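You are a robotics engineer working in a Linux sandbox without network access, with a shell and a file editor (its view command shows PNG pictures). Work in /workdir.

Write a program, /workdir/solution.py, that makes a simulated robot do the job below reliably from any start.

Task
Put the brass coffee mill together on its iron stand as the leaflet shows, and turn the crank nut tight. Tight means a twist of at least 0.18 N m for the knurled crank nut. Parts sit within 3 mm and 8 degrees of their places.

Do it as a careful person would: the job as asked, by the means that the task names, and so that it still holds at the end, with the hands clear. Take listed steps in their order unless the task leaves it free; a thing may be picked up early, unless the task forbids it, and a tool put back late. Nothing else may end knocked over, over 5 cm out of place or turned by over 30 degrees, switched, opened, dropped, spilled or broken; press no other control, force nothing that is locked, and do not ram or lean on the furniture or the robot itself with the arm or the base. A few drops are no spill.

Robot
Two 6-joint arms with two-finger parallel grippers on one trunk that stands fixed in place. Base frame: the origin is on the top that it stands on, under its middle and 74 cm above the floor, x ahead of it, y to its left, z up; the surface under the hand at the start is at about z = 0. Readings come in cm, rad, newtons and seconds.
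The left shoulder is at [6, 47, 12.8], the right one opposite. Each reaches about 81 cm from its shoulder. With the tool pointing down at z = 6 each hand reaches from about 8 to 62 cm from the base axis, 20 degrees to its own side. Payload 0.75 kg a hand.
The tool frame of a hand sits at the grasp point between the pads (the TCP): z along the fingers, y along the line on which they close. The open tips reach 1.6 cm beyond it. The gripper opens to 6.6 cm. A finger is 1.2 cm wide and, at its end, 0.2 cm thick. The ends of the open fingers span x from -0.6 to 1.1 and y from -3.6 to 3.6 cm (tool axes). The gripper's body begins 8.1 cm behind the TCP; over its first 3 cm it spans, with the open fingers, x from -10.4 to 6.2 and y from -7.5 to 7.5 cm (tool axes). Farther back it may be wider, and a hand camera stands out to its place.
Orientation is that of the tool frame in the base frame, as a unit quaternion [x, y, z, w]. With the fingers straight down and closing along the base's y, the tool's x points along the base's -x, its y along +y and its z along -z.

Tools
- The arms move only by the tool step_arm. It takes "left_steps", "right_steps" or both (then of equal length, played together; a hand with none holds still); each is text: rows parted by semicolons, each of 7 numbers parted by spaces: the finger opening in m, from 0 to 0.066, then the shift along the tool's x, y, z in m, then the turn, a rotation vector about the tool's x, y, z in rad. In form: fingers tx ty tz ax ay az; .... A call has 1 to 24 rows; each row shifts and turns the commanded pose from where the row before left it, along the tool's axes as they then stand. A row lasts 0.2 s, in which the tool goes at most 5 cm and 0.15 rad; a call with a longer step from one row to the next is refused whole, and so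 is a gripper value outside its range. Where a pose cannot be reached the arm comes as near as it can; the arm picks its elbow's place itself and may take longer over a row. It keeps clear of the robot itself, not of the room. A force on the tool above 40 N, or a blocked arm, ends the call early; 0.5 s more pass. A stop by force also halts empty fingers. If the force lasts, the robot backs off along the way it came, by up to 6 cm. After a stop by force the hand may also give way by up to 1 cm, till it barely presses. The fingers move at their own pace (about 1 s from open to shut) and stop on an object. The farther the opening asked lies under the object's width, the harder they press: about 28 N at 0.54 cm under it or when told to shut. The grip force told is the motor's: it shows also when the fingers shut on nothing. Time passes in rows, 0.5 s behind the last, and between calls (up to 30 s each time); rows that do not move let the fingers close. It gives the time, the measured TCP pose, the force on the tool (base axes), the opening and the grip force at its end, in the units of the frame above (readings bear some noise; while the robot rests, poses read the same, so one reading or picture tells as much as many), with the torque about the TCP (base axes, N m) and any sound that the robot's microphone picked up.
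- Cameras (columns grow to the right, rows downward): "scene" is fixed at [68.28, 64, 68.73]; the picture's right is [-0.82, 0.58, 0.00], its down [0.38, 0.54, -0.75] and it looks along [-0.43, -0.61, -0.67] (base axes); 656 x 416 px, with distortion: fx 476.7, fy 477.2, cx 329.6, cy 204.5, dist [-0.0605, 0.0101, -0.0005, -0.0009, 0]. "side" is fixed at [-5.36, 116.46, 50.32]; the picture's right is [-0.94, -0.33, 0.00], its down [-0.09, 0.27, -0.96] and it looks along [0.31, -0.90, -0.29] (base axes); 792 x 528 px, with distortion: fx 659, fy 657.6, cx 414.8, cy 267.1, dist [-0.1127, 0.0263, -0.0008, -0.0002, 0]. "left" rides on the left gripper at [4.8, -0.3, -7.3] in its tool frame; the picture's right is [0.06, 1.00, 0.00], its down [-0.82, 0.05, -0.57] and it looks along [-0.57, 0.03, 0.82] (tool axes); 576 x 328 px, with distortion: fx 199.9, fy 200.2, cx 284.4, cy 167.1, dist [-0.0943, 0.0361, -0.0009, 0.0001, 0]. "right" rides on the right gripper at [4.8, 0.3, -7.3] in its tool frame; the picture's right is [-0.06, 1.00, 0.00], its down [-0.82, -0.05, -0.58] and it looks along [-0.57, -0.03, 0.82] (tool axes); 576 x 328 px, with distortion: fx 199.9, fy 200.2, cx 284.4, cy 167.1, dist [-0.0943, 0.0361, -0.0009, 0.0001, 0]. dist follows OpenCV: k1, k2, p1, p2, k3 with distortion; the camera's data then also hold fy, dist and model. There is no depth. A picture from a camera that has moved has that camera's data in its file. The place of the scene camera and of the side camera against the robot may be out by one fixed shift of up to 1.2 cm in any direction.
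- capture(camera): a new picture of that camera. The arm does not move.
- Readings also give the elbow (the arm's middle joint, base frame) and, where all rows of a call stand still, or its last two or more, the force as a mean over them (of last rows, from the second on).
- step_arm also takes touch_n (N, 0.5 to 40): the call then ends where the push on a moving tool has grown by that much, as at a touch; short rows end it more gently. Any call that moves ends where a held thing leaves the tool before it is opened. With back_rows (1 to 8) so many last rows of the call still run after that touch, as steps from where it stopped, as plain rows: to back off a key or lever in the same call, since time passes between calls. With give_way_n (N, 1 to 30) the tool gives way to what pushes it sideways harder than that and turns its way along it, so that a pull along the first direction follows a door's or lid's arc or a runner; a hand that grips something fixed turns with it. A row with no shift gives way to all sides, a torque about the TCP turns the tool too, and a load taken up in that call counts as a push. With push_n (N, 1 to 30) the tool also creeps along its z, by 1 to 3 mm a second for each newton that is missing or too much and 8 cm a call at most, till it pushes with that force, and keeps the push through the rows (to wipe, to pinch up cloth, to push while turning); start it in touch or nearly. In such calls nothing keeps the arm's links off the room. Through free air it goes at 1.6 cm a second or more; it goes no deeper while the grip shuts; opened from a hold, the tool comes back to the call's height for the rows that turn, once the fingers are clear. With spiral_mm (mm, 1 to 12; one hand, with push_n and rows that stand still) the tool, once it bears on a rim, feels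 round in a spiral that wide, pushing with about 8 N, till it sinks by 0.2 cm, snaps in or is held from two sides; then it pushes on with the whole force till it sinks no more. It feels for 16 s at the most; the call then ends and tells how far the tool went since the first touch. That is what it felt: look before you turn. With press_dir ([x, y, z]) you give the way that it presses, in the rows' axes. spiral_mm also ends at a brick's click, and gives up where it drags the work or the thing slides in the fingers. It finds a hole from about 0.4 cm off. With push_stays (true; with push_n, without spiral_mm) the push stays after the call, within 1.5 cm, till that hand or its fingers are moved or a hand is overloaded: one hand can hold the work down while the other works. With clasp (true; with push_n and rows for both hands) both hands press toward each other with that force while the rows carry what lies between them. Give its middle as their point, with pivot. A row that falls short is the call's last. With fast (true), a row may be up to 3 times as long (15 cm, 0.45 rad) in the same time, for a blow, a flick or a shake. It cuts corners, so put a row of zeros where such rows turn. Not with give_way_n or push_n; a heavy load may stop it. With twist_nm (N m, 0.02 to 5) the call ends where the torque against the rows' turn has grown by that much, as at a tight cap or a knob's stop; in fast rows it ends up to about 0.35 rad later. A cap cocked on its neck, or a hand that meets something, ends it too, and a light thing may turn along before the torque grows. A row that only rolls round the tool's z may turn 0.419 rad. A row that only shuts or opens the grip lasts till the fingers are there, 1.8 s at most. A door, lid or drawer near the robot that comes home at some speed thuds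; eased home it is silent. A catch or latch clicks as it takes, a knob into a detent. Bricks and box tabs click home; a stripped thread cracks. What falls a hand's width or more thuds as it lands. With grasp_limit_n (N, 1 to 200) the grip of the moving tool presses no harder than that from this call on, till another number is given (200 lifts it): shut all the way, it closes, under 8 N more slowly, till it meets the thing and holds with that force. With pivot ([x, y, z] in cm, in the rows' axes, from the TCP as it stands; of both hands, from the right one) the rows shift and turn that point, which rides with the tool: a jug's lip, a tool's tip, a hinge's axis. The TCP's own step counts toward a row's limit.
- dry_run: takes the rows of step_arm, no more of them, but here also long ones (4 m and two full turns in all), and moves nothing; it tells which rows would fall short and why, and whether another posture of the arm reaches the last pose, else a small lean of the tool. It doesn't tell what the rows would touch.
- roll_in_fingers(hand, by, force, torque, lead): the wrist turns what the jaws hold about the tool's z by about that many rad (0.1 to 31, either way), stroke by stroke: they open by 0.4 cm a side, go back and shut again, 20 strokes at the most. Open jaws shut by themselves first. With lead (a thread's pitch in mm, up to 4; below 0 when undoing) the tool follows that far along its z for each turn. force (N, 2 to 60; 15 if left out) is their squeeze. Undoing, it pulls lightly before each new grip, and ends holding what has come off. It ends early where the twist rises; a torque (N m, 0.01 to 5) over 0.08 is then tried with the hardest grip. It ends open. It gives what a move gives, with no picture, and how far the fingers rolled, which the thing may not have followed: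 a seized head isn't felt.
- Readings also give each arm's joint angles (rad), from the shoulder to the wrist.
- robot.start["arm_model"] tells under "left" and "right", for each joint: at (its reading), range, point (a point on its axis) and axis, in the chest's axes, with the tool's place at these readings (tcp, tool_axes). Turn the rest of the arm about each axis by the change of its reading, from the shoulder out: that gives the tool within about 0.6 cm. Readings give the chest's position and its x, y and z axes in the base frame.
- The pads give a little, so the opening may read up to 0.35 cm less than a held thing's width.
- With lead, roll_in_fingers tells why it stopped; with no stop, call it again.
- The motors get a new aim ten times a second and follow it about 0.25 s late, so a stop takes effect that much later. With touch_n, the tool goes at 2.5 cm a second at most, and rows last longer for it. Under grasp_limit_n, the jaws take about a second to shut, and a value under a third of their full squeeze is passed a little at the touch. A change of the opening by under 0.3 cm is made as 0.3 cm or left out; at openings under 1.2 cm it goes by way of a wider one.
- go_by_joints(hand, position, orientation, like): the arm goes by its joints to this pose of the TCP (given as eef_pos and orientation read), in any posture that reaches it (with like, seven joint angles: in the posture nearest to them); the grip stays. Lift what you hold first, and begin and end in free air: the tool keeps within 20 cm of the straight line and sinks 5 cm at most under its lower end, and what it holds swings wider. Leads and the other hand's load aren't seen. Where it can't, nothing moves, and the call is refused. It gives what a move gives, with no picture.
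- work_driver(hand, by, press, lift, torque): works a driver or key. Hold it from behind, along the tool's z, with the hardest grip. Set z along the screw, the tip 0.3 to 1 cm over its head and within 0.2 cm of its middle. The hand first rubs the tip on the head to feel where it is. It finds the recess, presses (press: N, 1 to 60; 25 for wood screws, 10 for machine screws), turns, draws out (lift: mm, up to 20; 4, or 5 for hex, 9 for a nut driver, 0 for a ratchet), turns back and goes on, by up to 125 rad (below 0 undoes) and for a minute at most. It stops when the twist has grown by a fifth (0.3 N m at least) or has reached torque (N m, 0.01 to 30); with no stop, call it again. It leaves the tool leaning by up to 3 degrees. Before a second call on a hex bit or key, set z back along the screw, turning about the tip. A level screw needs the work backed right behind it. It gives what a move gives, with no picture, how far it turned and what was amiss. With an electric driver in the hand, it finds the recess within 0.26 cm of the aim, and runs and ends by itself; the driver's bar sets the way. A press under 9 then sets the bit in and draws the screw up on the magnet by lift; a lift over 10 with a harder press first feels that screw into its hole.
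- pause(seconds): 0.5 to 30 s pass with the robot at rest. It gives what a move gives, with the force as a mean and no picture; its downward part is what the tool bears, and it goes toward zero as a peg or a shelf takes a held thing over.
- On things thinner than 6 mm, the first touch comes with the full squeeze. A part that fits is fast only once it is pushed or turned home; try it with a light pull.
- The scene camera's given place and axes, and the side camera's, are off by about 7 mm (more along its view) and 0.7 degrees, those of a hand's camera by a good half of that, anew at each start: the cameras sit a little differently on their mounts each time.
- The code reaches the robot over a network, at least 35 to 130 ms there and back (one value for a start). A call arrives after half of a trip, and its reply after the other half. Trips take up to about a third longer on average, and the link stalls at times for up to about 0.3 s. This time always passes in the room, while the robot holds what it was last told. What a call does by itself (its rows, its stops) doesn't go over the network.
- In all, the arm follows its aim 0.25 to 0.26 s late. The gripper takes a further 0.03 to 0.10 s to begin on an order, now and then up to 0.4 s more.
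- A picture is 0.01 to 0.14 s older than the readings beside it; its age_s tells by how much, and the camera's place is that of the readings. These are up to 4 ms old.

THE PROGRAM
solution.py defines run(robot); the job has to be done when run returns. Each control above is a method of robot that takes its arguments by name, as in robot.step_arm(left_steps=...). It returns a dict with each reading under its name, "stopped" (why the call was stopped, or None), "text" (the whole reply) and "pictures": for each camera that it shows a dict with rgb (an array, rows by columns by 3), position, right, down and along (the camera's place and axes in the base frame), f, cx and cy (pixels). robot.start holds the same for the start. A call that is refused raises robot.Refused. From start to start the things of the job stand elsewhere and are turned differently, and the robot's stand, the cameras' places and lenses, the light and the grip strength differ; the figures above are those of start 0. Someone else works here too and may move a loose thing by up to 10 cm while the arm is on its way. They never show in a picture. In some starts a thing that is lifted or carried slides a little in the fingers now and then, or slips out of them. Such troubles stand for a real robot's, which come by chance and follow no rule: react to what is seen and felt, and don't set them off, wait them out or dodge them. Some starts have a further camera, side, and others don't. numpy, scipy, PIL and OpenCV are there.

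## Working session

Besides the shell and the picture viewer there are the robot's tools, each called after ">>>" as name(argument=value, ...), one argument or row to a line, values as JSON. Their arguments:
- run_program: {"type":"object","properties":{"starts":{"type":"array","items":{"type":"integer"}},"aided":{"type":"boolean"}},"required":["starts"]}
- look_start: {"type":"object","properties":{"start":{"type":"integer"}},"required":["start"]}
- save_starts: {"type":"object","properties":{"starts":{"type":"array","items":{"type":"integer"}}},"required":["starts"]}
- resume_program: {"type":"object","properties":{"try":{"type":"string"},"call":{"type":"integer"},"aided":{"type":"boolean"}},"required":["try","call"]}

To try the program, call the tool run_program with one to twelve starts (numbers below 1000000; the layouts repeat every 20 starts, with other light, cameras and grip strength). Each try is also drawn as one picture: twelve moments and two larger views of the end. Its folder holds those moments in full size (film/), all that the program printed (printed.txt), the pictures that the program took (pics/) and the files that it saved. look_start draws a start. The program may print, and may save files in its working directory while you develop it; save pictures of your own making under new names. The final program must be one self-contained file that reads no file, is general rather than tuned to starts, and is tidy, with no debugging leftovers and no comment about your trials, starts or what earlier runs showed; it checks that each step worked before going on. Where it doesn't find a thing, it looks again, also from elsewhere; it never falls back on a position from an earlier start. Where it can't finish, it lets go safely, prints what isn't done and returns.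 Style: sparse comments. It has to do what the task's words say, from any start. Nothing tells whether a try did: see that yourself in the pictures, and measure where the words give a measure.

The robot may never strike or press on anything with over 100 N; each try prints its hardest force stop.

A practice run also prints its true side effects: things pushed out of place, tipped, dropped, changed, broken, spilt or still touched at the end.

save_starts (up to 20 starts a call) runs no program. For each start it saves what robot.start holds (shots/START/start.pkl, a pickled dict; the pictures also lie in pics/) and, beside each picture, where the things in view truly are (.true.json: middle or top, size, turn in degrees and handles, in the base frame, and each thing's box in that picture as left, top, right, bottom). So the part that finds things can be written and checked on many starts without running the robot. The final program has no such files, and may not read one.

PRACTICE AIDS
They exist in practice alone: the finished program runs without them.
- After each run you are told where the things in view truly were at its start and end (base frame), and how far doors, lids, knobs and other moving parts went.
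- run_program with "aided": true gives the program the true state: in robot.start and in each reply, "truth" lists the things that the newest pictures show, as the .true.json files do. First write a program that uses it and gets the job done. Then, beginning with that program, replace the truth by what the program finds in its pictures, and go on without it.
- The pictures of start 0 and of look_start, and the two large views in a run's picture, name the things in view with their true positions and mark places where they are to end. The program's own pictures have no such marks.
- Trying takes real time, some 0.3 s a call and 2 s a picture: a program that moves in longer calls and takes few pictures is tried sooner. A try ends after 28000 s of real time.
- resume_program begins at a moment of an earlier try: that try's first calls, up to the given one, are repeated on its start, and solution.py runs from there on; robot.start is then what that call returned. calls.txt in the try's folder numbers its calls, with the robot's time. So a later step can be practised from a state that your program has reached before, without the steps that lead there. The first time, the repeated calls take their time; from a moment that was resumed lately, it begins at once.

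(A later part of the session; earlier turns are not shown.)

>>> run_program(
  starts=[3,2],
  aided=true,
)

```text
start 3: the program ran to its end; ended at 1415 s after 2099 calls; force stops 0; side effects: mill burr is still touched; picture: runs/019_start3/film.png
truly, at the start (base frame, cm): iron mill stand middle [29.0, -3.0, 3.0], turned -90.0 degrees; brass grounds cup middle [21.7, 12.3, 3.6], turned -41.0 degrees; brass burr housing middle [24.0, 20.0, 2.5], turned -90.0 degrees; steel burr spindle middle [39.0, -16.0, 8.4], turned -90.0 degrees; steel ring burr middle [18.7, -8.8, 2.4], turned -43.0 degrees; engraved hopper barrel middle [42.4, -3.8, 4.7], turned -88.0 degrees; spoked spindle bearing middle [37.4, 20.6, 2.6], turned -54.0 degrees; domed mill cover middle [24.0, -26.0, 2.1], turned -90.0 degrees; brass mill crank middle [38.6, -24.5, 2.9], turned 0.0 degrees; knurled crank nut middle [34.1, -11.7, 2.1], turned -105.0 degrees; white prep board middle [32.0, -3.0, 1.3], turned -90.0 degrees; coffee mill leaflet middle [58.3, -4.5, 13.3], turned -90.0 degrees; olive soap middle [39.0, -46.0, 1.4], turned -90.0 degrees; oblong dish middle [31.0, -46.0, 1.0], turned -90.0 degrees
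truly, at the end (base frame, cm): iron mill stand middle [29.0, -3.2, 3.0], turned -90.0 degrees; brass grounds cup middle [28.9, -3.2, 5.0], turned -37.0 degrees; brass burr housing middle [28.8, -3.2, 7.9], turned -98.0 degrees; steel burr spindle middle [28.8, -3.2, 13.6], turned -64.0 degrees; steel ring burr middle [28.7, -3.6, 10.4], turned -50.0 degrees; engraved hopper barrel middle [42.4, -3.9, 4.7], turned -88.0 degrees; spoked spindle bearing middle [37.4, 20.5, 2.6], turned -54.0 degrees; domed mill cover middle [24.0, -26.1, 2.1], turned -90.0 degrees; brass mill crank middle [38.6, -24.6, 2.9], turned 0.0 degrees; knurled crank nut middle [34.1, -11.8, 2.1], turned -104.0 degrees; white prep board middle [32.0, -3.1, 1.3], turned -90.0 degrees; coffee mill leaflet middle [58.3, -4.5, 13.3], turned -90.0 degrees; oblong dish middle [31.0, -46.0, 1.0], turned -90.0 degrees; olive soap middle [39.0, -46.0, 1.4], turned -90.0 degrees
ge ring housing [ 0.04 -0.09 -0.36] t1.9 true [ 0.14 -0.11 -0.39] t2/0 [[57, 54, 63], [65, 62, 64]] 
[1961] lowered to 7.65 of 7.00 [2.4, -0.3, 2.4]
[1963] gauge ring housing [ 0.01 -0.   -0.39] t0.3 true [ 0.14 -0.06 -0.39] t1/0 [[60, 58, 63], [65, 61, 67]] 
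[1966] lowered to 7.62 of 7.00 [0.1, 1.6, -0.3]
[1968] gauge ring housing [ 0.   -0.02 -0.38] t0.4 true [ 0.14 -0.06 -0.39] t1/0 [[59, 57, 63], [66, 66, 66]] 
[1970] gauge ring housing [ 0.01 -0.02 -0.38] t0.4 true [ 0.14 -0.06 -0.39] t1/0 [[58, 58, 61], [65, 63, 67]] 
[1976] gauge ring housing [ 0.05 -0.03  0.68] t0.5 true [ 0.13 -0.06  0.71] t1/0 [[57, 58, 69], [64, 60, 72]] 
[1989] lowered to 7.45 of 7.00 [-0.1, -0.6, 7.6]
[1991] gauge ring housing [ 0.1  -0.08 -0.4 ] t1.2 true [ 0.14 -0.07 -0.39] t2/0 [[59, 60, 63], [67, 61, 63]] 
[1999] lowered to 7.52 of 7.00 [-2.1, 8.5, -2.0]
[2001] gauge ring housing [ 0.02 -0.07 -0.36] t0.3 true [ 0.14 -0.05 -0.39] t1/0 [[60, 58, 63], [69, 61, 65]] 
[2009] lowered to 7.65 of 7.00 [0.8, 2.2, 1.2]
[2011] gauge ring housing [ 0.03 -0.07 -0.38] t0.1 true [ 0.13 -0.04 -0.39] t1/0 [[59, 58, 64], [67, 63, 67]] 
[2016] gauge ring housing [ 0.01 -0.05 -0.38] t0.6 true [ 0.13 -0.03 -0.39] t1/0 [[55, 60, 63], [67, 61, 65]] 
[2023] gauge ring housing [-0.15  0.21  0.54] t0.6 true [-0.07  0.14  0.51] t1/0 [[59, 56, 68], [64, 62, 74]] trust [0.4 0.9 1.  0.9 0.9 0.9]
[2037] lowered to 7.72 of 7.00 [0.2, 1.0, 1.1]
[2039] gauge ring housing [ 0.03  0.05 -0.34] t1.3 true [ 0.14  0.01 -0.39] t1/1 [[62, 56, 63], [66, 66, 71]] 
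[2050] lowered to 7.39 of 7.00 [0.7, -1.4, 1.0]
[2052] gauge ring housing [ 0.08 -0.04 -0.39] t1.1 true [ 0.16 -0.08 -0.39] t1/0 [[63, 58, 63], [67, 64, 64]] 
[2063] lowered to 7.60 of 7.00 [0.3, 1.0, 1.3]
[2065] gauge ring housing [ 0.02 -0.06 -0.37] t0.8 true [ 0.15 -0.09 -0.39] t1/0 [[63, 57, 62], [65, 62, 65]] 
[2073] gauge ring housing [ 0.   -0.01 -0.36] t0.8 true [ 0.13  0.02 -0.29] t2/1 [[62, 59, 63], [65, 61, 69]] 
[2078] gauge ring housing [-0.2  -0.04  0.37] t0.5 true [-0.05 -0.06  0.41] t1/0 [[61, 59, 71], [63, 61, 73]] 
[2087] gauge ring housing [-0.13 -0.15  0.25] t0.1 true [-0.07 -0.16  0.21] t1/0 [[61, 59, 70], [64, 64, 72]] 
[2097] lowered to 8.08 of 7.00 [0.1, -1.5, -1.3]
[2099] gauge ring housing [-0.08 -0.5  -0.04] t1.4 true [ 0.04 -0.49  0.01] t2/0 [[60, 56, 60], [67, 67, 71]] 
the ring does not go on
Not done: the ring could not be put on
END calls 2099 pics 540 cpu 137 sta[29.0, -3.2, 3.0] cov[24.0, -26.1, 2.1] nut[34.1, -11.8, 2.1]

start 2: the program ran to its end; ended at 987 s after 890 calls; force stops 0; side effects: none; picture: runs/019_start2/film.png
truly, at the start (base frame, cm): iron mill stand middle [34.0, -8.0, 3.0], turned -90.0 degrees; brass grounds cup middle [34.1, 7.4, 3.6], turned -51.0 degrees; brass burr housing middle [29.0, 15.0, 2.5], turned -90.0 degrees; steel burr spindle middle [44.0, -21.0, 8.4], turned -90.0 degrees; steel ring burr middle [21.1, -1.4, 2.1], turned 142.0 degrees; engraved hopper barrel middle [46.7, 0.5, 4.7], turned -47.0 degrees; spoked spindle bearing middle [40.6, 23.2, 2.2], turned 6.0 degrees; domed mill cover middle [29.0, -31.0, 2.1], turned -90.0 degrees; brass mill crank middle [42.2, -28.4, 2.9], turned 65.0 degrees; knurled crank nut middle [47.3, -6.0, 2.1], turned -174.0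 degrees; white prep board middle [37.0, -8.0, 1.3], turned -90.0 degrees; coffee mill leaflet middle [62.8, -8.0, 13.3], turned -90.0 degrees
truly, at the end (base frame, cm): iron mill stand middle [34.0, -8.0, 3.0], turned -90.0 degrees; brass grounds cup middle [34.0, -8.1, 5.0], turned -56.0 degrees; brass burr housing middle [34.1, -8.1, 7.9], turned -96.0 degrees; steel burr spindle middle [34.1, -8.1, 13.6], turned 36.0 degrees; steel ring burr middle [34.0, -8.1, 9.4], turned 58.0 degrees; engraved hopper barrel middle [34.1, -8.1, 12.7], turned -59.0 degrees; spoked spindle bearing middle [34.1, -8.1, 17.0], turned -132.0 degrees; domed mill cover middle [34.1, -8.1, 17.5], turned -71.0 degrees; brass mill crank middle [31.4, -5.7, 20.2], turned 138.0 degrees; knurled crank nut middle [34.0, -8.1, 20.5], turned 48.0 degrees; oblong dish middle [36.0, -51.0, 1.0], turned -90.0 degrees; olive soap middle [44.0, -51.0, 1.4], turned -90.0 degrees; white prep board middle [37.0, -8.0, 1.3], turned -90.0 degrees
0.19] 2.49 | true [34.0, -8.0, 20.7] t0 y-149 crank 159.0
[781] stroke 145 total 2041 0.09 2.49
[791] nut [34.36 -8.09 19.7 ] 0.72 [0.01 0.01 0.01] 2.43 | true [34.0, -8.0, 20.6] t0 y66 crank 160.0
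[793] stroke 146 total 2187 0.12 2.4
[803] nut [34.36 -8.09 19.7 ] 0.68 [-0.04  0.11  0.1 ] 2.31 | true [33.9, -8.0, 20.6] t1 y-78 crank 161.0
[805] stroke 146 total 2333 0.14 2.31
[812] nut [34.35 -8.08 19.57] 0.62 [ 0.04 -0.07 -0.09] 2.43 | true [34.0, -8.1, 20.6] t0 y137 crank 163.0
[814] stroke 146 total 2479 0.1 2.31
[821] nut [34.37 -8.13 19.59] 0.66 [-0.05 -0.06  0.04] 2.43 | true [33.9, -8.1, 20.5] t0 y1 crank 161.0
[823] stroke 146 total 2625 0.36 2.52
[828] nut [34.38 -8.15 19.53] 0.71 [-0.07  0.04  0.2 ] 2.49 | true [33.9, -8.1, 20.5] t1 y-104 crank 159.0
[830] stroke 146 total 2771 0.24 2.49
[838] nut [34.39 -8.11 19.53] 0.65 [0.04 0.   0.17] 2.43 | true [34.0, -8.1, 20.5] t0 y111 crank 160.0
[839]   STOPPED stopped in row 21 (right hand): the held thing left the tool
[839] stroke 89 total 2859 0.08 0.0
[845] nut [34.67 -8.17 19.48] 0.69 [ 0.    0.02 -0.23] 2.37 | true [34.3, -8.1, 20.5] t1 y108 crank -163.0
[846]   STOPPED stopped in row 11 (right hand): the torque grew by the amount asked
[846] stroke 39 total 2898 -0.11 2.34
[851] nut [34.48 -8.18 19.5 ] 0.70 [ 0.02  0.11 -0.25] 2.43 | true [34.1, -8.1, 20.5] t0 y66 crank 156.0
[852]   STOPPED stopped in row 3 (right hand): the torque grew by the amount asked
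[852] stroke 4 total 2902 -0.08 2.43
[860] nut [34.53 -8.19 19.5 ] 0.67 [ 0.06 -0.08  0.05] 2.4 | true [34.2, -8.2, 20.5] t1 y64 crank 154.0
[861]   STOPPED stopped in row 13 (right hand): the held thing left the tool
[861] stroke 55 total 2957 0.01 0.0
[868] nut [34.4  -8.23 19.42] 0.59 [ 0.01 -0.01  0.23] 2.46 | true [34.0, -8.2, 20.5] t1 y117 crank -153.0
[869]   STOPPED stopped in row 24 (right hand): the held thing left the tool
[869] stroke 104 total 3061 0.01 0.0
[875] nut [34.47 -8.21 19.48] 0.74 [-0.07 -0.13 -0.4 ] 2.43 | true [34.0, -8.1, 20.5] t0 y69 crank 158.0
[876]   STOPPED stopped in row 4 (right hand): the torque grew by the amount asked
[876] stroke 12 total 3073 -0.08 2.43
[884] nut [34.5  -8.17 19.54] 0.69 [ 0.   -0.04  0.13] 2.31 | true [34.1, -8.1, 20.5] t0 y57 crank 147.0
[885]   STOPPED stopped in row 5 (right hand): the torque grew by the amount asked
[885] stroke 15 total 3088 -0.03 2.34
[888] CHECKPOINT end t 979 cpu 102
END calls 890 pics 200 cpu 102 sta[34.0, -8.0, 3.0] cov[34.1, -8.1, 17.5] nut[34.0, -8.1, 20.5]
```

```bash
cd /workdir && head -120 runs/019_start3/printed.txt | cut -c1-200
```

```text
[24] map stand 0.95 e1.0, cup 0.92 e1.1, housing 0.34 e1.3, spindle 0.87 e1.0, ring 1.08 e0.8, barrel 1.09 e1.1, bearing 0.93 e1.3, cover 0.74 e0.6, crank 0.96 e0.7, nut 0.72 e0.9
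[26] map housing 0.52 e1.2
[28] map housing 0.52 e1.1
[30] map housing 0.52 e1.1
[32] map housing 0.68 e1.1
[32] CHECKPOINT cup t 75 cpu 63
[32] grip cup left lean 20 cost 0.0 True [-1.12  0.06  2.16  0.01  0.65 -0.02]
[35] sight cup [-0.   -0.   -0.03] tilt 1 score 0.72 like 0.32
[37] sight cup [-0.01  0.03  0.04] tilt 1 score 0.74 like 0.34
[38] grasp miss [-0.03 -0.04  0.03]
[41] held cup 5.02 [-0.07 -0.   -0.  ] tilt 0 score 0.75 | true [21.8, 12.0, 7.0] t0 y-41
[44] gauge cup stand [-2.29  3.34  2.34] t0.5 true [-2.22  3.21  2.4 ] t1/0 [[88, 89, 72], [72, 72, 80]] 
[53] gauge cup stand [-0.22  0.04  1.86] t0.2 true [-0.21  0.    1.9 ] t1/0 [[66, 66, 72], [68, 68, 75]] 
[62] gauge cup stand [ 0.   -0.03  1.38] t0.2 true [ 0.   -0.01  1.4 ] t1/0 [[66, 67, 70], [69, 68, 76]] 
[71] gauge cup stand [-0.19  0.25  0.35] t0.3 true [-0.11  0.2   0.5 ] t1/0 [[66, 66, 68], [68, 68, 74]] 
[79] gauge cup stand [-0.02 -0.01  0.52] t0.5 true [0.01 0.02 0.6 ] t0/0 [[66, 66, 69], [68, 68, 74]] 
[87] lowered to 1.40 of 1.40 [1.7, 2.3, 0.2]
[89] gauge cup stand [-0.04  0.06 -2.24] t0.3 true [ 0.01  0.09 -2.2 ] t1/0 [[71, 71, 71], [70, 70, 69]] 
[93] gauge cup stand [-0.04  0.09 -0.11] t0.8 true [-0.08  0.13  0.  ] t0/0 [[70, 70, 67], [73, 73, 75]] 
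[93] CHECKPOINT housing t 122 cpu 65
[93] grip housing left lean 20 cost 0.0 True [-0.92 -0.05  2.37 -0.1   0.56  0.23]
[96] sight housing [-0.05  0.1   0.02] tilt 0 score 0.67 like 0.27
[98] sight housing [ 0.03 -0.    0.04] tilt 0 score 0.71 like 0.31
[101] grasp miss [ 0.03 -0.03 -0.02]
[104] held housing 5.05 [-0.06  0.02  0.01] tilt 1 score 0.71 | true [24.0, 19.9, 6.0] t0 y-90
[107] gauge housing cup [-1.27  3.75  2.48] t0.8 true [-1.2   3.64  2.5 ] t1/0 [[75, 0, 65], [75, 80, 68]] 
[116] gauge housing cup [-0.03 -0.01  2.09] t0.5 true [ 0.01 -0.09  2.1 ] t1/0 [[67, 65, 70], [76, 80, 79]] 
[125] gauge housing cup [-0.1  -0.12  0.96] t0.4 true [ 0.01 -0.11  0.9 ] t1/0 [[64, 52, 70], [76, 78, 76]] 
[137] lowered to 5.44 of 5.40 [0.2, -0.5, 1.3]
[139] gauge housing cup [-0.04  0.   -0.71] t0.6 true [ 0.01  0.01 -0.7 ] t1/0 [[65, 62, 67], [75, 73, 69]] 
[143] gauge housing cup [-0.02 -0.02 -0.13] t0.5 true [0.02 0.   0.  ] t0/0 [[70, 65, 67], [70, 73, 69]] 
[143] CHECKPOINT spindle t 161 cpu 66
[143] grip spindle right lean 32 cost 0.3 True [ 0.83  0.15  2.01 -0.4   0.51  0.66]
[146] sight spindle [-0.01 -0.01 -0.03] tilt 0 score 0.71 like 0.31
[149] sight spindle [-0.03 -0.02  0.09] tilt 0 score 0.74 like 0.34
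[156] grasp miss [-0.46  0.28 -0.14]
[159] held spindle 0.87 [-0.09 -0.09  0.1 ] tilt 1 score 0.77 | true [38.8, -16.1, 11.5] t1 y-92
[162] gauge spindle housing [-1.94 -3.95  2.64] t0.8 true [-1.81 -3.91  2.45] t1/0 [[76, 75, 70], [68, 64, 69]] 
[171] gauge spindle housing [-0.19  0.12  1.75] t0.2 true [-0.21  0.18  1.55] t0/0 [[74, 69, 70], [69, 64, 66]] 
[178] gauge spindle housing [-0.11  0.1   0.72] t0.8 true [-0.14  0.08  0.55] t1/0 [[72, 68, 66], [69, 64, 58]] 
[195] lowered to 5.82 of 5.60 [0.1, 0.7, 3.9]
[197] gauge spindle housing [ 0.03  0.05 -0.86] t0.2 true [ 0.09  0.09 -1.05] t0/0 [[75, 76, 58], [68, 64, 64]] 
[201] gauge spindle housing [0.03 0.06 0.08] t0.7 true [ 0.04  0.18 -0.05] t0/0 [[77, 74, 61], [68, 63, 60]] 
[201] CHECKPOINT ring t 207 cpu 68
[201] grip ring left lean 32 cost 0.2 True [-1.4   0.56  1.51  0.39  0.64 -0.67]
[204] sight ring [ 0.1  -0.02 -0.14] tilt 1 score 0.75 like 0.35
[206] sight ring [-0.02  0.08  0.11] tilt 1 score 0.80 like 0.40
[213] grasp miss [-0.68 -0.04 -0.22]
[216] held ring 4.18 [-0.06  0.22  0.  ] tilt 1 score 0.67 | true [18.9, -8.7, 5.8] t0 y-44
[220] gauge ring spindle [-1.72  3.43  3.37] t0.9 true [-1.7   3.53  3.35] t1/0 [[64, 57, 67], [66, 53, 0]] 
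[227] gauge ring spindle [-0.1   0.05  2.22] t0.1 true [-0.12  0.15  2.15] t1/0 [[67, 64, 69], [65, 52, 83]] 
[234] gauge ring spindle [-0.14  0.11  0.47] t0.2 true [-0.11  0.14  0.35] t1/0 [[67, 63, 69], [68, 58, 72]] 
[254] lowered to 8.57 of 8.60 [1.6, 0.0, 2.0]
[256] gauge ring housing [-0.12  0.07  0.45] t0.3 true [-0.11  0.1   0.4 ] t1/0 [[62, 66, 70], [66, 59, 67]] 
[263] lowered to 7.72 of 7.00 [0.3, -0.6, 4.5]
[265] gauge ring housing [-0.03 -0.03 -0.4 ] t1.3 true [-0.1  -0.02 -0.4 ] t2/0 [[64, 60, 68], [67, 57, 64]] 
[273] lowered to 7.60 of 7.00 [0.9, -2.9, 2.5]
[275] gauge ring housing [-0.02 -0.08 -0.25] t0.6 true [ 0.01 -0.02 -0.4 ] t1/0 [[63, 65, 67], [66, 57, 65]] 
[277] gauge ring housing [-0.01 -0.11 -0.29] t0.6 true [ 0.01 -0.03 -0.4 ] t1/0 [[63, 66, 65], [66, 56, 68]] 
[282] gauge ring housing [-0.02  0.04  0.59] t0.3 true [0.01 0.07 0.5 ] t1/0 [[63, 61, 71], [67, 61, 70]] 
[292] lowered to 7.61 of 7.00 [0.1, 4.0, 2.5]
[294] gauge ring housing [ 0.02 -0.14 -0.28] t1.1 true [ 0.03 -0.15 -0.4 ] t1/0 [[64, 65, 63], [65, 56, 60]] 
[296] gauge ring housing [ 0.02 -0.14 -0.28] t1.1 true [ 0.02 -0.04 -0.4 ] t1/0 [[64, 65, 65], [66, 57, 61]] 
[305] gauge ring housing [-0.04  0.17  0.4 ] t0.6 true [-0.09  0.07  0.4 ] t1/0 [[64, 67, 71], [65, 57, 72]] 
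[314] gauge ring housing [-0.   -0.01  0.55] t0.1 true [ 0.01 -0.11  0.5 ] t0/0 [[65, 72, 70], [66, 59, 71]] 
[325] lowered to 7.99 of 7.00 [-0.9, 1.6, -3.1]
[327] gauge ring housing [ 0.    0.02 -0.32] t0.9 true [ 0.12 -0.02 -0.3 ] t1/0 [[63, 61, 67], [66, 54, 64]] 
[330] lowered to 7.81 of 7.00 [-0.3, -0.2, -3.0]
[332] gauge ring housing [ 0.03 -0.05 -0.22] t1.4 true [ 0.13 -0.12 -0.2 ] t1/0 [[66, 64, 64], [65, 54, 63]] 
[334] gauge ring housing [ 0.03 -0.05 -0.2 ] t1.3 true [ 0.13 -0.12 -0.2 ] t1/0 [[66, 64, 65], [66, 55, 67]] 
[343] gauge ring housing [-0.07  0.18  0.46] t0.8 true [-0.    0.11  0.4 ] t1/0 [[66, 66, 72], [65, 56, 72]] 
[355] lowered to 7.42 of 7.00 [-3.6, 3.8, 4.9]
[357] gauge ring housing [ 0.   -0.02 -0.39] t0.9 true [ 0.01 -0.02 -0.4 ] t1/1 [[64, 61, 67], [67, 57, 67]] 
[360] lowered to 7.63 of 7.00 [-2.4, 3.4, 4.0]
[362] gauge ring housing [ 0.   -0.02 -0.38] t1.1 true [ 0.01 -0.03 -0.4 ] t1/1 [[65, 62, 67], [65, 55, 66]] 
[365] lowered to 7.65 of 7.00 [-4.1, 7.0, 2.6]
[367] gauge ring housing [ 0.   -0.02 -0.38] t1.1 true [ 0.01 -0.03 -0.4 ] t1/1 [[65, 61, 68], [66, 57, 68]] 
[369] gauge ring housing [ 0.   -0.02 -0.38] t1.1 true [ 0.01 -0.03 -0.4 ] t1/1 [[64, 61, 68], [66, 56, 69]] 
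[378] gauge ring housing [-0.18 -0.02  0.84] t0.7 true [-0.2  -0.01  0.8 ] t1/0 [[66, 72, 71], [64, 61, 74]] 
[383] lowered to 7.84 of 7.00 [1.6, -2.5, -0.9]
[385] gauge ring housing [ 0.01  0.07 -0.24] t1.5 true [-0.   -0.03 -0.3 ] t2/0 [[66, 66, 67], [66, 59, 66]] 
[387] gauge ring housing [ 0.02  0.07 -0.24] t1.4 true [-0.   -0.03 -0.3 ] t2/0 [[64, 64, 66], [67, 59, 67]] 
[396] gauge ring housing [-0.   -0.16  0.34] t0.3 true [ 0.01 -0.1   0.3 ] t0/0 [[68, 69, 71], [66, 59, 69]] 
[401] gauge ring housing [ 0.07 -0.05  0.27] t0.6 true [0.11 0.01 0.2 ] t0/0 [[68, 66, 71], [66, 58, 71]] 
[406] lowered to 8.05 of 7.00 [0.0, 1.9, 0.9]
[408] gauge ring housing [ 0.03 -0.15 -0.1 ] t3.5 true [ 0.17 -0.11 -0.2 ] t0/1 [[65, 66, 50], [66, 61, 66]] 
[410] gauge ring housing [ 0.02 -0.13 -0.1 ] t3.4 true [ 0.17 -0.2  -0.2 ] t0/1 [[64, 66, 48], [67, 61, 66]] 
[419] gauge ring housing [-0.01  0.3   0.37] t2.7 true [-0.05  0.31  0.3 ] t3/0 [[66, 68, 70], [64, 59, 74]] 
[427] lowered to 7.77 of 7.00 [-1.5, 2.4, 1.3]
[429] gauge ring housing [-0.06  0.07 -0.27] t3.1 true [-0.06  0.1  -0.3 ] t3/0 [[66, 59, 65], [67, 57, 68]] 
[431] gauge ring housing [-0.06  0.07 -0.28] t3.1 true [-0.06  0.1  -0.3 ] t3/0 [[66, 61, 64], [67, 56, 62]] 
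[439] gauge ring housing [-0.2  -0.19  0.46] t1.0 true [-0.19 -0.17  0.4 ] t1/0 [[67, 68, 71], [65, 58, 71]] 
[448] lowered to 7.99 of 7.00 [2.0, -1.6, 1.9]
[450] gauge ring housing [-0.05 -0.45  0.01] t1.2 true [-0.07 -0.51  0.  ] t1/0 [[67, 68, 63], [66, 57, 69]] 
the ring does not go on
[452] gauge ring housing [-0.05 -0.46  0.01] t1.2 true [-0.07 -0.52  0.  ] t1/0 [[66, 65, 61], [66, 55, 71]] 
[461] gauge ring housing [0.01 0.08 0.57] t0.5 true [0.02 0.09 0.5 ] t0/0 [[68, 70, 72], [65, 58, 73]] 
[474] lowered to 7.49 of 7.00 [-0.5, 1.7, 0.2]
[476] gauge ring housing [-0.06  0.   -0.37] t1.2 true [ 0.02 -0.02 -0.4 ] t1/0 [[65, 61, 68], [64, 54, 63]] 
[487] lowered to 7.56 of 7.00 [-3.5, 5.2, 2.3]
[489] gauge ring housing [-0.03 -0.01 -0.39] t0.4 true [ 0.01 -0.01 -0.4 ] t1/0 [[63, 60, 67], [65, 56, 64]] 
[492] lowered to 7.66 of 7.00 [-3.7, 7.7, 2.9]
[494] gauge ring housing [-0.01 -0.02 -0.38] t0.5 true [ 0.01 -0.11 -0.4 ] t1/1 [[64, 61, 67], [64, 55, 68]] 
[496] gauge ring housing [-0.02 -0.02 -0.38] t0.4 true [ 0.01 -0.11 -0.4 ] t1/1 [[64, 62, 68], [65, 60, 67]] 
[505] gauge ring housing [-0.08  0.04  0.52] t0.1 true [-0.09 -0.01  0.5 ] t1/0 [[67, 74, 71], [64, 60, 74]] 
[516] lowered to 7.77 of 7.00 [-3.2, 4.8, 3.0]
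[518] gauge ring housing [ 0.01 -0.03 -0.38] t1.0 true [ 0.01 -0.03 -0.4 ] t1/0 [[66, 62, 67], [65, 56, 66]] 
[521] lowered to 7.66 of 7.00 [-3.0, 6.2, 0.3]
[523] gauge ring housing [ 0.02 -0.01 -0.35] t0.9 true [ 0.01 -0.02 -0.4 ] t1/0 [[65, 63, 67], [65, 57, 69]] 
[526] lowered to 7.69 of 7.00 [-2.8, 5.7, 3.0]
[528] gauge ring housing [ 0.03 -0.02 -0.39] t0.8 true [ 0.11 -0.02 -0.4 ] t1/1 [[65, 63, 67], [65, 57, 67]] 
[530] gauge ring housing [ 0.03 -0.02 -0.39] t0.9 true [ 0.11 -0.02 -0.4 ] t1/1 [[64, 64, 67], [65, 56, 66]] 
[538] gauge ring housing [-0.04 -0.03  0.59] t0.5 true [ 0.01 -0.    0.5 ] t0/0 [[66, 72, 71], [66, 64, 70]] 
[548] lowered to 7.51 of 7.00 [-2.1, 3.4, 7.8]
[550] gauge ring housing [ 0.01 -0.02 -0.38] t1.0 true [ 0.02 -0.12 -0.4 ] t1/1 [[65, 63, 68], [66, 59, 61]] 
[553] lowered to 7.62 of 7.00 [-1.3, 3.1, 5.6]
[555] gauge ring housing [ 0.01 -0.03 -0.38] t1.3 true [ 0.02 -0.13 -0.4 ] t1/0 [[65, 63, 68], [65, 59, 62]] 
[564] lowered to 7.60 of 7.00 [-1.2, 5.3, 1.2]
[566] gauge ring housing [-0.04 -0.01 -0.39] t0.4 true [ 0.01 -0.01 -0.4 ] t1/0 [[64, 62, 66], [65, 58, 61]] 
[568] gauge ring housing [-0.04 -0.01 -0.38] t0.3 true [ 0.01 -0.01 -0.4 ] t1/0 [[64, 62, 67], [66, 58, 58]] 
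```

```bash
cd /workdir && head -215 runs/019_start2/printed.txt | cut -c1-170
```

```text
[24] map stand 0.93 e0.6, cup 1.19 e0.5, housing 0.92 e0.4, spindle 0.85 e0.8, ring 0.90 t30 e0.5, barrel 1.16 e0.6, bearing 0.87 t25 e0.5, cover 0.28 t6 e46.5, crank 0.8
[26] map cover 0.28 t6 e46.5
[28] map cover 0.28 t6 e46.5
[30] map cover 0.28 t6 e46.5
[32] map cover 0.28 t6 e46.5
[34] map cover 0.28 t6 e46.4
[36] map cover 0.28 t6 e46.4
[38] map cover 0.28 t6 e46.4
[41] map cover 0.28 t6 e46.4
[43] map cover 0.28 t6 e46.4
[45] map cover 0.44 e1.0
[47] map cover 0.66 e0.7
[47] CHECKPOINT cup t 123 cpu 72
[47] grip cup right lean 20 cost 0.0 True [ 1.09  0.76  1.01 -0.02  1.05  0.18]
[50] sight cup [0.04 0.02 0.01] tilt 1 score 0.66 like 0.26
[53] sight cup [-0.05  0.    0.04] tilt 1 score 0.69 like 0.29
[56] grasp miss [ 0.09 -0.01  0.02]
[59] held cup 4.92 [0.04 0.06 0.02] tilt 2 score 0.64 | true [34.0, 7.2, 5.7] t1 y-51
[63] gauge cup stand [-2.38 -3.49  2.75] t0.7 true [-2.39 -3.47  2.7 ] t1/0 [[88, 89, 65], [73, 72, 76]] 
[72] gauge cup stand [0.01 0.13 2.04] t0.8 true [-0.01  0.07  2.  ] t0/0 [[66, 66, 63], [69, 69, 70]] 
[81] gauge cup stand [0.16 0.11 0.97] t0.8 true [ 0.13 -0.01  1.  ] t1/0 [[69, 69, 65], [69, 69, 74]] 
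[95] lowered to 1.47 of 1.40 [0.5, 1.0, 5.7]
[97] gauge cup stand [ 0.1   0.01 -2.19] t1.4 true [ 0.05 -0.04 -2.1 ] t1/0 [[66, 66, 67], [74, 74, 69]] 
[101] gauge cup stand [ 0.04  0.02 -0.03] t0.6 true [ 0.   -0.03  0.  ] t0/0 [[73, 74, 68], [74, 74, 72]] 
[101] CHECKPOINT housing t 174 cpu 74
[101] grip housing left lean 20 cost 0.6 True [-0.96  0.13  2.13  0.01  0.54  0.16]
[104] sight housing [-0.06  0.07  0.15] tilt 0 score 0.71 like 0.31
[106] sight housing [ 0.09 -0.16  0.07] tilt 0 score 0.72 like 0.32
[107] grasp miss [0.02 0.06 0.1 ]
[110] held housing 5.07 [-0.   -0.03 -0.03] tilt 1 score 0.73 | true [29.1, 14.9, 5.6] t1 y-90
[114] gauge housing cup [-2.03  3.54  2.53] t0.5 true [-1.99  3.5   2.5 ] t1/0 [[69, 30, 64], [74, 73, 62]] 
[123] gauge housing cup [ 0.16 -0.04  1.96] t0.6 true [0.2 0.  2. ] t0/0 [[64, 63, 69], [74, 71, 74]] 
[132] gauge housing cup [0.11 0.03 0.87] t1.5 true [-0.01 -0.07  0.9 ] t1/0 [[66, 60, 71], [73, 66, 67]] 
[149] lowered to 5.51 of 5.40 [-1.5, -0.5, 3.7]
[151] gauge housing cup [ 0.04 -0.06 -0.9 ] t0.3 true [-0.02 -0.1  -0.8 ] t0/0 [[63, 65, 70], [69, 56, 48]] 
[155] gauge housing cup [ 0.09 -0.12 -0.02] t0.2 true [-0.01 -0.11  0.  ] t0/0 [[66, 62, 72], [69, 64, 58]] 
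[155] CHECKPOINT spindle t 216 cpu 75
[155] grip spindle right lean 32 cost 0.3 True [ 0.55  0.17  1.99  0.21  0.47 -0.24]
[158] sight spindle [-0.3   0.19  0.09] tilt 0 score 0.74 like 0.34
[161] sight spindle [ 0.04 -0.04  0.04] tilt 0 score 0.72 like 0.32
[163] grasp miss [0.05 0.   0.02]
[166] held spindle 0.9 [-0.07  0.13  0.11] tilt 0 score 0.68 | true [43.9, -21.1, 11.4] t0 y-89
[169] gauge spindle housing [-2.15 -3.46  2.95] t0.6 true [-2.13 -3.62  2.75] t0/0 [[69, 65, 60], [69, 64, 70]] 
[178] gauge spindle housing [-0.05 -0.11  1.97] t1.2 true [-0.02 -0.24  1.85] t0/0 [[71, 64, 60], [68, 63, 68]] 
[187] gauge spindle housing [0.07 0.04 0.8 ] t0.7 true [ 0.07 -0.13  0.75] t1/0 [[73, 65, 59], [70, 65, 58]] 
[205] lowered to 5.77 of 5.60 [1.0, 2.5, 5.5]
[207] gauge spindle housing [ 0.04 -0.03 -0.9 ] t1.0 true [ 0.04 -0.21 -1.05] t0/0 [[73, 72, 52], [70, 66, 65]] 
[211] gauge spindle housing [ 0.05 -0.03  0.11] t0.7 true [ 0.1  -0.16 -0.05] t0/0 [[71, 69, 61], [71, 66, 63]] 
[211] CHECKPOINT ring t 257 cpu 77
[211] grip ring right lean 32 cost 0.5 True [ 1.23  0.34  1.83  0.11  0.63 -1.28]
[215] sight ring [ 0.14  0.29 -0.1 ] tilt 30 score 0.74 like 0.34
[217] sight ring [-0.04  0.05  0.09] tilt 30 score 0.76 like 0.36
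[220] grasp miss [ 0.06  0.02 -0.03]
[223] held ring 4.26 [-0.22  0.14  0.  ] tilt 30 score 0.74 | true [20.8, -1.7, 4.9] t29 y144
[227] gauge ring spindle [-2.46 -3.2   2.55] t0.4 true [-2.59 -3.44  2.45] t1/0 [[64, 52, 70], [69, 58, 0]] 
[235] gauge ring spindle [0.1  0.01 2.16] t0.4 true [ 0.02 -0.26  2.05] t1/0 [[75, 74, 69], [68, 54, 0]] 
[255] lowered to 8.47 of 8.60 [-0.2, 0.4, 1.4]
[257] gauge ring housing [ 0.06 -0.35  0.42] t0.9 true [ 0.12 -0.44  0.4 ] t1/0 [[65, 64, 71], [69, 65, 65]] 
[260] gauge ring housing [ 0.07 -0.04  0.54] t0.1 true [ 0.2  -0.12  0.5 ] t1/0 [[67, 70, 73], [69, 64, 64]] 
[266] lowered to 7.05 of 7.00 [-0.4, 0.9, 3.1]
[268] gauge ring housing [ 0.07 -0.05 -0.93] t0.5 true [ 0.09 -0.02 -1.  ] t1/0 [[67, 70, 70], [70, 63, 58]] 
[272] gauge ring housing [ 0.07 -0.04  0.04] t1.0 true [ 0.09 -0.02  0.  ] t0/0 [[66, 76, 77], [69, 62, 67]] 
[272] CHECKPOINT barrel t 308 cpu 79
[272] grip barrel right lean 25 cost 0.0 True [ 0.83  0.75  0.99  0.11  0.99 -0.15]
[275] sight barrel [-0.1  -0.17 -0.03] tilt 1 score 0.76 like 0.36
[277] sight barrel [-0.01  0.03  0.05] tilt 1 score 0.75 like 0.35
[279] grasp miss [0.05 0.06 0.  ]
[282] held barrel 4.89 [ 0.   -0.   -0.04] tilt 2 score 0.72 | true [46.6, 0.4, 7.0] t1 y-47
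[285] gauge barrel spindle [-2.57 -3.05  2.81] t0.8 true [-2.48 -3.28  2.65] t1/0 [[72, 26, 72], [66, 43, 79]] 
[289] gauge barrel spindle [ 0.28 -0.03  2.12] t0.2 true [ 0.22 -0.07  1.95] t1/0 [[78, 73, 73], [65, 43, 71]] 
[305] lowered to 9.87 of 10.00 [0.1, 0.3, 1.6]
[307] gauge barrel ring [-0.1   0.01  0.28] t0.6 true [-0.13 -0.04  0.3 ] t0/0 [[65, 0, 73], [70, 73, 70]] 
[320] lowered to 8.14 of 8.00 [-0.5, -1.3, 3.1]
[322] gauge barrel ring [ 0.09  0.05 -1.29] t1.0 true [ 0.09 -0.08 -1.4 ] t0/0 [[57, 0, 68], [69, 0, 59]] 
[326] gauge barrel ring [0.1  0.06 0.07] t0.7 true [ 0.01 -0.04  0.  ] t0/0 [[63, 0, 77], [66, 0, 62]] 
[326] CHECKPOINT bearing t 351 cpu 81
[326] grip bearing left lean 40 cost 2.9 True [-0.79  0.32  1.84  0.5   0.95 -2.2 ]
[329] sight bearing [ 0.08 -0.08 -0.01] tilt 26 score 0.72 like 0.32
[331] sight bearing [ 0.02 -0.06  0.03] tilt 26 score 0.72 like 0.32
[338] grasp miss [-0.18 -0.18 -0.11]
[341] held bearing 1.65 [-0.09  0.19 -0.08] tilt 25 score 0.62 | true [40.5, 23.0, 5.6] t25 y5
[344] gauge bearing spindle [-1.74  3.71  2.5 ] t0.5 true [-1.56  3.63  2.45] t1/0 [[73, 27, 57], [60, 27, 65]] 
[350] gauge bearing spindle [0.24 0.02 2.01] t0.2 true [ 0.24 -0.05  1.95] t0/0 [[63, 54, 60], [61, 32, 67]] 
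[359] gauge bearing spindle [ 0.09 -0.14  0.48] t0.4 true [ 0.04 -0.19  0.45] t0/0 [[62, 46, 56], [62, 30, 67]] 
[376] lowered to 15.64 of 15.60 [3.1, -8.1, 1.2]
[378] gauge bearing barrel [-0.42 -0.16  0.73] t0.5 true [-0.29 -0.22  0.7 ] t0/0 [[65, 76, 55], [63, 73, 63]] 
[387] gauge bearing barrel [ 0.1  -0.05  0.61] t0.4 true [ 0.13 -0.11  0.6 ] t1/0 [[70, 77, 55], [65, 73, 61]] 
[402] lowered to 14.66 of 14.40 [-1.8, 2.4, 4.2]
[404] gauge bearing barrel [-0.01  0.04 -0.54] t1.5 true [ 0.12 -0.07 -0.5 ] t1/1 [[69, 79, 50], [63, 74, 70]] 
[408] gauge bearing barrel [0.01 0.01 0.08] t0.7 true [ 0.02 -0.09  0.  ] t1/0 [[68, 83, 72], [64, 74, 70]] 
[408] CHECKPOINT cover t 415 cpu 83
[408] grip cover right lean 15 cost 0.0 True [ 0.6  -0.13  2.48 -0.02  0.56  0.18]
[411] sight cover [-0.24  0.06  0.15] tilt 0 score 0.78 like 0.38
[413] sight cover [0.09 0.1  0.04] tilt 0 score 0.78 like 0.38
[414] grasp miss [ 0.05 -0.03  0.03]
[417] held cover 4.98 [-0.05  0.    0.01] tilt 1 score 0.72 | true [29.0, -31.1, 5.5] t0 y-90
[420] gauge cover spindle [-2.04 -3.39  2.35] t0.5 true [-1.96 -3.41  2.4 ] t1/0 [[69, 32, 63], [66, 32, 72]] 
[423] gauge cover spindle [ 0.05 -0.1   1.84] t0.3 true [0.14 0.09 1.9 ] t1/0 [[64, 30, 72], [65, 33, 75]] 
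[427] gauge cover spindle [0.02 0.03 0.54] t0.4 true [0.15 0.09 0.5 ] t0/0 [[64, 27, 72], [65, 31, 75]] 
[434] lowered to 17.77 of 17.80 [5.9, 6.9, 1.1]
[436] gauge cover bearing [-0.09  0.08  0.58] t0.7 true [-0.08  0.11  0.55] t1/1 [[65, 64, 70], [66, 57, 80]] 
[449] lowered to 15.50 of 15.40 [-0.9, -3.5, 0.8]
[451] gauge cover bearing [ 0.02 -0.02 -1.7 ] t1.3 true [ 0.02  0.09 -1.75] t1/0 [[65, 65, 62], [69, 77, 69]] 
[455] gauge cover bearing [ 0.01 -0.01  0.09] t1.0 true [0.01 0.09 0.05] t0/0 [[65, 63, 75], [65, 57, 55]] 
[461] square 15 [29 33 38 40 40 37 33 29 25 22 20 19 19 19 20 21 23 26] | true [34.1, -8.1, 13.6] t0 y-75
[461] CHECKPOINT crank t 458 cpu 86
[461] grip crank right lean 15 cost 0.4 True [ 0.33  0.17  2.09  0.24  0.69 -0.66]
[464] sight crank [-0.28 -0.12  0.44] tilt 0 score 0.36 like 0.00
the crank is not where it was
[466] map crank 0.49 e0.5
[468] map crank 0.49 e0.5
[470] map crank 0.70 e0.5
[470] grip crank right lean 15 cost 0.5 True [ 0.31  0.19  2.06  0.3   0.76 -0.95]
[472] sight crank [-0.02 -0.08  0.23] tilt 2 score 0.76 like 0.36
[474] sight crank [0.07 0.02 0.1 ] tilt 2 score 0.76 like 0.36
[475] grasp miss [ 0.03 -0.07 -0.02]
[478] held crank 2.04 [-0.04  0.13  0.08] tilt 2 score 0.69 | true [42.3, -28.4, 6.0] t0 y65
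[481] gauge crank spindle [-2.21 -3.33  2.77] t1.4 true [-2.11 -3.27  2.82] t2/0 [[72, 29, 70], [68, 27, 69]] 
[485] gauge crank spindle [0.04 0.11 1.87] t0.5 true [0.21 0.15 1.93] t1/0 [[70, 42, 68], [68, 29, 71]] 
[492] gauge crank spindle [ 0.03 -0.    0.68] t0.0 true [ 0.24 -0.02  0.7 ] t1/0 [[70, 24, 68], [69, 29, 72]] 
[495] lowered to 18.99 of 19.05 [3.5, 6.5, 3.1]
[497] gauge crank spindle [ 0.09 -0.06  0.6 ] t0.2 true [ 0.22 -0.02  0.66] t1/0 [[70, 25, 76], [69, 24, 69]] 
[509] lowered to 17.68 of 17.60 [2.2, 5.7, 2.7]
[511] gauge crank spindle [ 0.01  0.02 -0.97] t1.0 true [-0.05  0.09 -0.96] t2/0 [[69, 35, 72], [70, 23, 63]] 
[515] gauge crank spindle [-0.01 -0.03 -0.09] t7.3 true [-0.02 -0.07 -0.07] t7/1 [[72, 38, 69], [70, 28, 65]] 
[515] CHECKPOINT nut t 508 cpu 94
[515] grip nut right lean 20 cost 1.2 True [ 0.66  0.83  0.97  0.37  1.24 -1.2 ]
[518] sight nut [-0.15  0.15 -0.41] tilt 0 score 0.77 like 0.37
[521] sight nut [ 0.02 -0.    0.25] tilt 1 score 0.77 like 0.37
[528] grasp miss [ 0.14 -0.06  0.01]
[531] held nut 2.46 [ 0.18 -0.09 -0.13] tilt 4 score 0.68 | true [48.0, -7.2, 4.3] t2 y-175
[534] gauge nut crank [-2.85 -3.62  3.  ] t2.3 true [-2.81 -3.72  3.07] t3/7 [[73, 0, 64], [66, 65, 50]] 
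[541] gauge nut crank [0.07 0.01 2.25] t0.5 true [ 0.08 -0.04  2.28] t1/7 [[62, 59, 67], [66, 67, 56]] 
[545] gauge nut crank [ 0.05 -0.04  0.73] t0.3 true [ 0.07 -0.05  0.88] t1/7 [[63, 58, 67], [66, 63, 60]] 
[557] lowered to 19.25 of 19.00 [-1.3, -1.5, 0.9]
[559] gauge nut crank [ 0.07 -0.28  0.1 ] t0.9 true [ 0.08 -0.36  0.19] t0/6 [[65, 64, 66], [67, 64, 58]] 
[561] gauge nut crank [ 0.08 -0.28  0.1 ] t1.0 true [ 0.08 -0.36  0.2 ] t0/6 [[64, 63, 68], [67, 64, 58]] 
[570] gauge nut crank [ 0.01 -0.11  0.29] t1.1 true [-0.02 -0.16  0.29] t1/7 [[64, 65, 69], [68, 63, 59]] 
[580] lowered to 19.52 of 19.00 [0.7, 2.2, 1.3]
[582] gauge nut crank [0.04 0.16 0.11] t1.0 true [-0.01  0.15  0.19] t2/7 [[62, 61, 67], [68, 62, 66]] 
[584] gauge nut crank [0.04 0.15 0.11] t1.1 true [-0.01  0.06  0.18] t2/7 [[63, 60, 68], [68, 63, 63]] 
[588] gauge nut crank [ 0.09 -0.05  0.49] t0.2 true [-0.03 -0.15  0.49] t1/7 [[64, 58, 68], [68, 63, 55]] 
[599] lowered to 19.66 of 19.00 [0.7, 0.8, 2.4]
[601] gauge nut crank [ 0.16 -0.08  0.09] t1.0 true [ 0.19 -0.15  0.2 ] t1/6 [[65, 60, 68], [67, 62, 57]] 
[603] gauge nut crank [ 0.17 -0.08  0.08] t1.0 true [ 0.19 -0.15  0.2 ] t1/6 [[64, 61, 69], [67, 61, 56]] 
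[607] gauge nut crank [0.13 0.07 0.55] t0.4 true [0.07 0.06 0.59] t1/6 [[62, 57, 67], [68, 62, 64]] 
[620] lowered to 19.19 of 19.00 [1.0, 0.9, 5.0]
[622] gauge nut crank [-0.05  0.01 -0.19] t1.3 true [-0.04  0.04 -0.12] t1/7 [[62, 53, 67], [67, 61, 57]] 
[626] gauge nut crank [-0.06 -0.02  0.11] t2.8 true [-0.04 -0.05  0.17] t1/6 [[66, 69, 76], [67, 64, 74]] 
[626] CHECKPOINT tighten t 587 cpu 99
[626] sweep right 0 0.44999999999999996 -2.1
[628] post 90 48 room 1.3 [-1.28  0.23  1.57  0.56  0.59 -0.65]
[635] sight nut [ 0.24  0.33 -0.26] tilt 0 score 0.65 like 0.25
[646] nut [34.65 -7.97 20.27] 0.68 [-0.01 -0.07  0.06] 2.43 | true [34.3, -7.9, 21.1] t1 y133 crank 14.0
[648] stroke 146 total 146 0.1 2.43
[655] nut [34.59 -8.04 20.14] 0.73 [-0.02  0.02 -0.1 ] 2.34 | true [34.2, -8.0, 21.1] t1 y-11 crank 8.0
[657] stroke 146 total 292 0.1 2.34
[664] nut [34.5  -8.07 20.11] 0.68 [-0.04  0.   -0.04] 2.31 | true [34.1, -8.1, 21.1] t0 y-32 crank -13.0
[666] stroke 146 total 438 0.08 2.31
[672] nut [34.43 -8.18 20.11] 0.71 [ 0.07 -0.04  0.16] 2.43 | true [34.1, -8.1, 21.1] t0 y-178 crank -136.0
[674] stroke 146 total 584 0.12 2.31
[680] nut [34.42 -8.18 20.13] 0.73 [ 0.   -0.1   0.14] 2.43 | true [34.0, -8.1, 21.0] t0 y45 crank 160.0
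[682] stroke 146 total 729 0.1 2.34
[690] nut [34.46 -8.16 20.06] 0.75 [0.03 0.1  0.14] 2.43 | true [34.1, -8.1, 21.0] t0 y-90 crank 158.0
[692] stroke 146 total 875 0.12 2.31
[703] nut [34.4  -8.11 20.02] 0.73 [-0.03  0.1   0.22] 2.46 | true [33.9, -8.0, 21.0] t1 y133 crank 161.0
[705] stroke 146 total 1021 0.11 2.43
[713] nut [34.4  -8.15 19.96] 0.66 [-0.01 -0.02  0.11] 2.49 | true [34.0, -8.1, 20.9] t0 y-9 crank 161.0
[715] stroke 146 total 1167 0.12 2.49
[724] nut [34.39 -8.16 19.93] 0.68 [-0.06 -0.   -0.02] 2.46 | true [33.9, -8.1, 20.9] t0 y-154 crank 159.0
[726] stroke 146 total 1313 0.12 2.43
[732] nut [34.31 -8.13 19.92] 0.78 [ 0.07 -0.05 -0.28] 2.31 | true [34.0, -8.1, 20.8] t0 y57 crank 158.0
[734] stroke 146 total 1459 0.09 2.31
[745] nut [34.29 -8.15 19.88] 0.70 [-0.   -0.01 -0.46] 2.28 | true [33.9, -8.1, 20.8] t1 y-87 crank 158.0
[747] stroke 146 total 1605 0.22 2.16
[755] nut [34.26 -8.11 19.83] 0.63 [0.02 0.05 0.16] 2.43 | true [33.9, -8.1, 20.8] t1 y136 crank 157.0
[757] stroke 145 total 1750 0.11 2.43
[766] nut [34.29 -8.15 19.81] 0.68 [-0.05 -0.03 -0.54] 2.34 | true [33.8, -8.0, 20.7] t1 y-6 crank 162.0
[768] stroke 146 total 1896 0.11 2.31
[779] nut [34.32 -8.11 19.74] 0.63 [0.1  0.01 0.19] 2.49 | true [34.0, -8.0, 20.7] t0 y-149 crank 159.0
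[781] stroke 145 total 2041 0.09 2.49
[791] nut [34.36 -8.09 19.7 ] 0.72 [0.01 0.01 0.01] 2.43 | true [34.0, -8.0, 20.6] t0 y66 crank 160.0
[793] stroke 146 total 2187 0.12 2.4
[803] nut [34.36 -8.09 19.7 ] 0.68 [-0.04  0.11  0.1 ] 2.31 | true [33.9, -8.0, 20.6] t1 y-78 crank 161.0
[805] stroke 146 total 2333 0.14 2.31
[812] nut [34.35 -8.08 19.57] 0.62 [ 0.04 -0.07 -0.09] 2.43 | true [34.0, -8.1, 20.6] t0 y137 crank 163.0
[814] stroke 146 total 2479 0.1 2.31
[821] nut [34.37 -8.13 19.59] 0.66 [-0.05 -0.06  0.04] 2.43 | true [33.9, -8.1, 20.5] t0 y1 crank 161.0
[823] stroke 146 total 2625 0.36 2.52
[828] nut [34.38 -8.15 19.53] 0.71 [-0.07  0.04  0.2 ] 2.49 | true [33.9, -8.1, 20.5] t1 y-104 crank 159.0
[830] stroke 146 total 2771 0.24 2.49
[838] nut [34.39 -8.11 19.53] 0.65 [0.04 0.   0.17] 2.43 | true [34.0, -8.1, 20.5] t0 y111 crank 160.0
[839]   STOPPED stopped in row 21 (right hand): the held thing left the tool
[839] stroke 89 total 2859 0.08 0.0
[845] nut [34.67 -8.17 19.48] 0.69 [ 0.    0.02 -0.23] 2.37 | true [34.3, -8.1, 20.5] t1 y108 crank -163.0
[846]   STOPPED stopped in row 11 (right hand): the torque grew by the amount asked
[846] stroke 39 total 2898 -0.11 2.34
[851] nut [34.48 -8.18 19.5 ] 0.70 [ 0.02  0.11 -0.25] 2.43 | true [34.1, -8.1, 20.5] t0 y66 crank 156.0
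[852]   STOPPED stopped in row 3 (right hand): the torque grew by the amount asked
[852] stroke 4 total 2902 -0.08 2.43
[860] nut [34.53 -8.19 19.5 ] 0.67 [ 0.06 -0.08  0.05] 2.4 | true [34.2, -8.2, 20.5] t1 y64 crank 154.0
[861]   STOPPED stopped in row 13 (right hand): the held thing left the tool
[861] stroke 55 total 2957 0.01 0.0
[868] nut [34.4  -8.23 19.42] 0.59 [ 0.01 -0.01  0.23] 2.46 | true [34.0, -8.2, 20.5] t1 y117 crank -153.0
[869]   STOPPED stopped in row 24 (right hand): the held thing left the tool
[869] stroke 104 total 3061 0.01 0.0
[875] nut [34.47 -8.21 19.48] 0.74 [-0.07 -0.13 -0.4 ] 2.43 | true [34.0, -8.1, 20.5] t0 y69 crank 158.0
[876]   STOPPED stopped in row 4 (right hand): the torque grew by the amount asked
[876] stroke 12 total 3073 -0.08 2.43
[884] nut [34.5  -8.17 19.54] 0.69 [ 0.   -0.04  0.13] 2.31 | true [34.1, -8.1, 20.5] t0 y57 crank 147.0
[885]   STOPPED stopped in row 5 (right hand): the torque grew by the amount asked
[885] stroke 15 total 3088 -0.03 2.34
[888] CHECKPOINT end t 979 cpu 102
END calls 890 pics 200 cpu 102 sta[34.0, -8.0, 3.0] cov[34.1, -8.1, 17.5] nut[34.0, -8.1, 20.5]
```

```bash
cd /workdir && sed -n 203,216p runs/019_start3/calls.txt | cut -c1-420; ls runs/019_start3/pics | head -5; ls runs/019_start3/pics | wc -l; du -sh runs
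```

```text
203 211.5 s step_arm
204 211.6 s capture
205 212.8 s step_arm
206 212.8 s capture
207 213.8 s step_arm
208 214.6 s step_arm
209 215.4 s step_arm
210 216.2 s step_arm
211 216.9 s step_arm
212 217.7 s step_arm
213 218.5 s step_arm
214 220.2 s step_arm
215 221.6 s step_arm
216 221.6 s capture
000_left.json
000_left.png
000_right.json
000_right.png
000_scene.json
1088
1003M	runs
```

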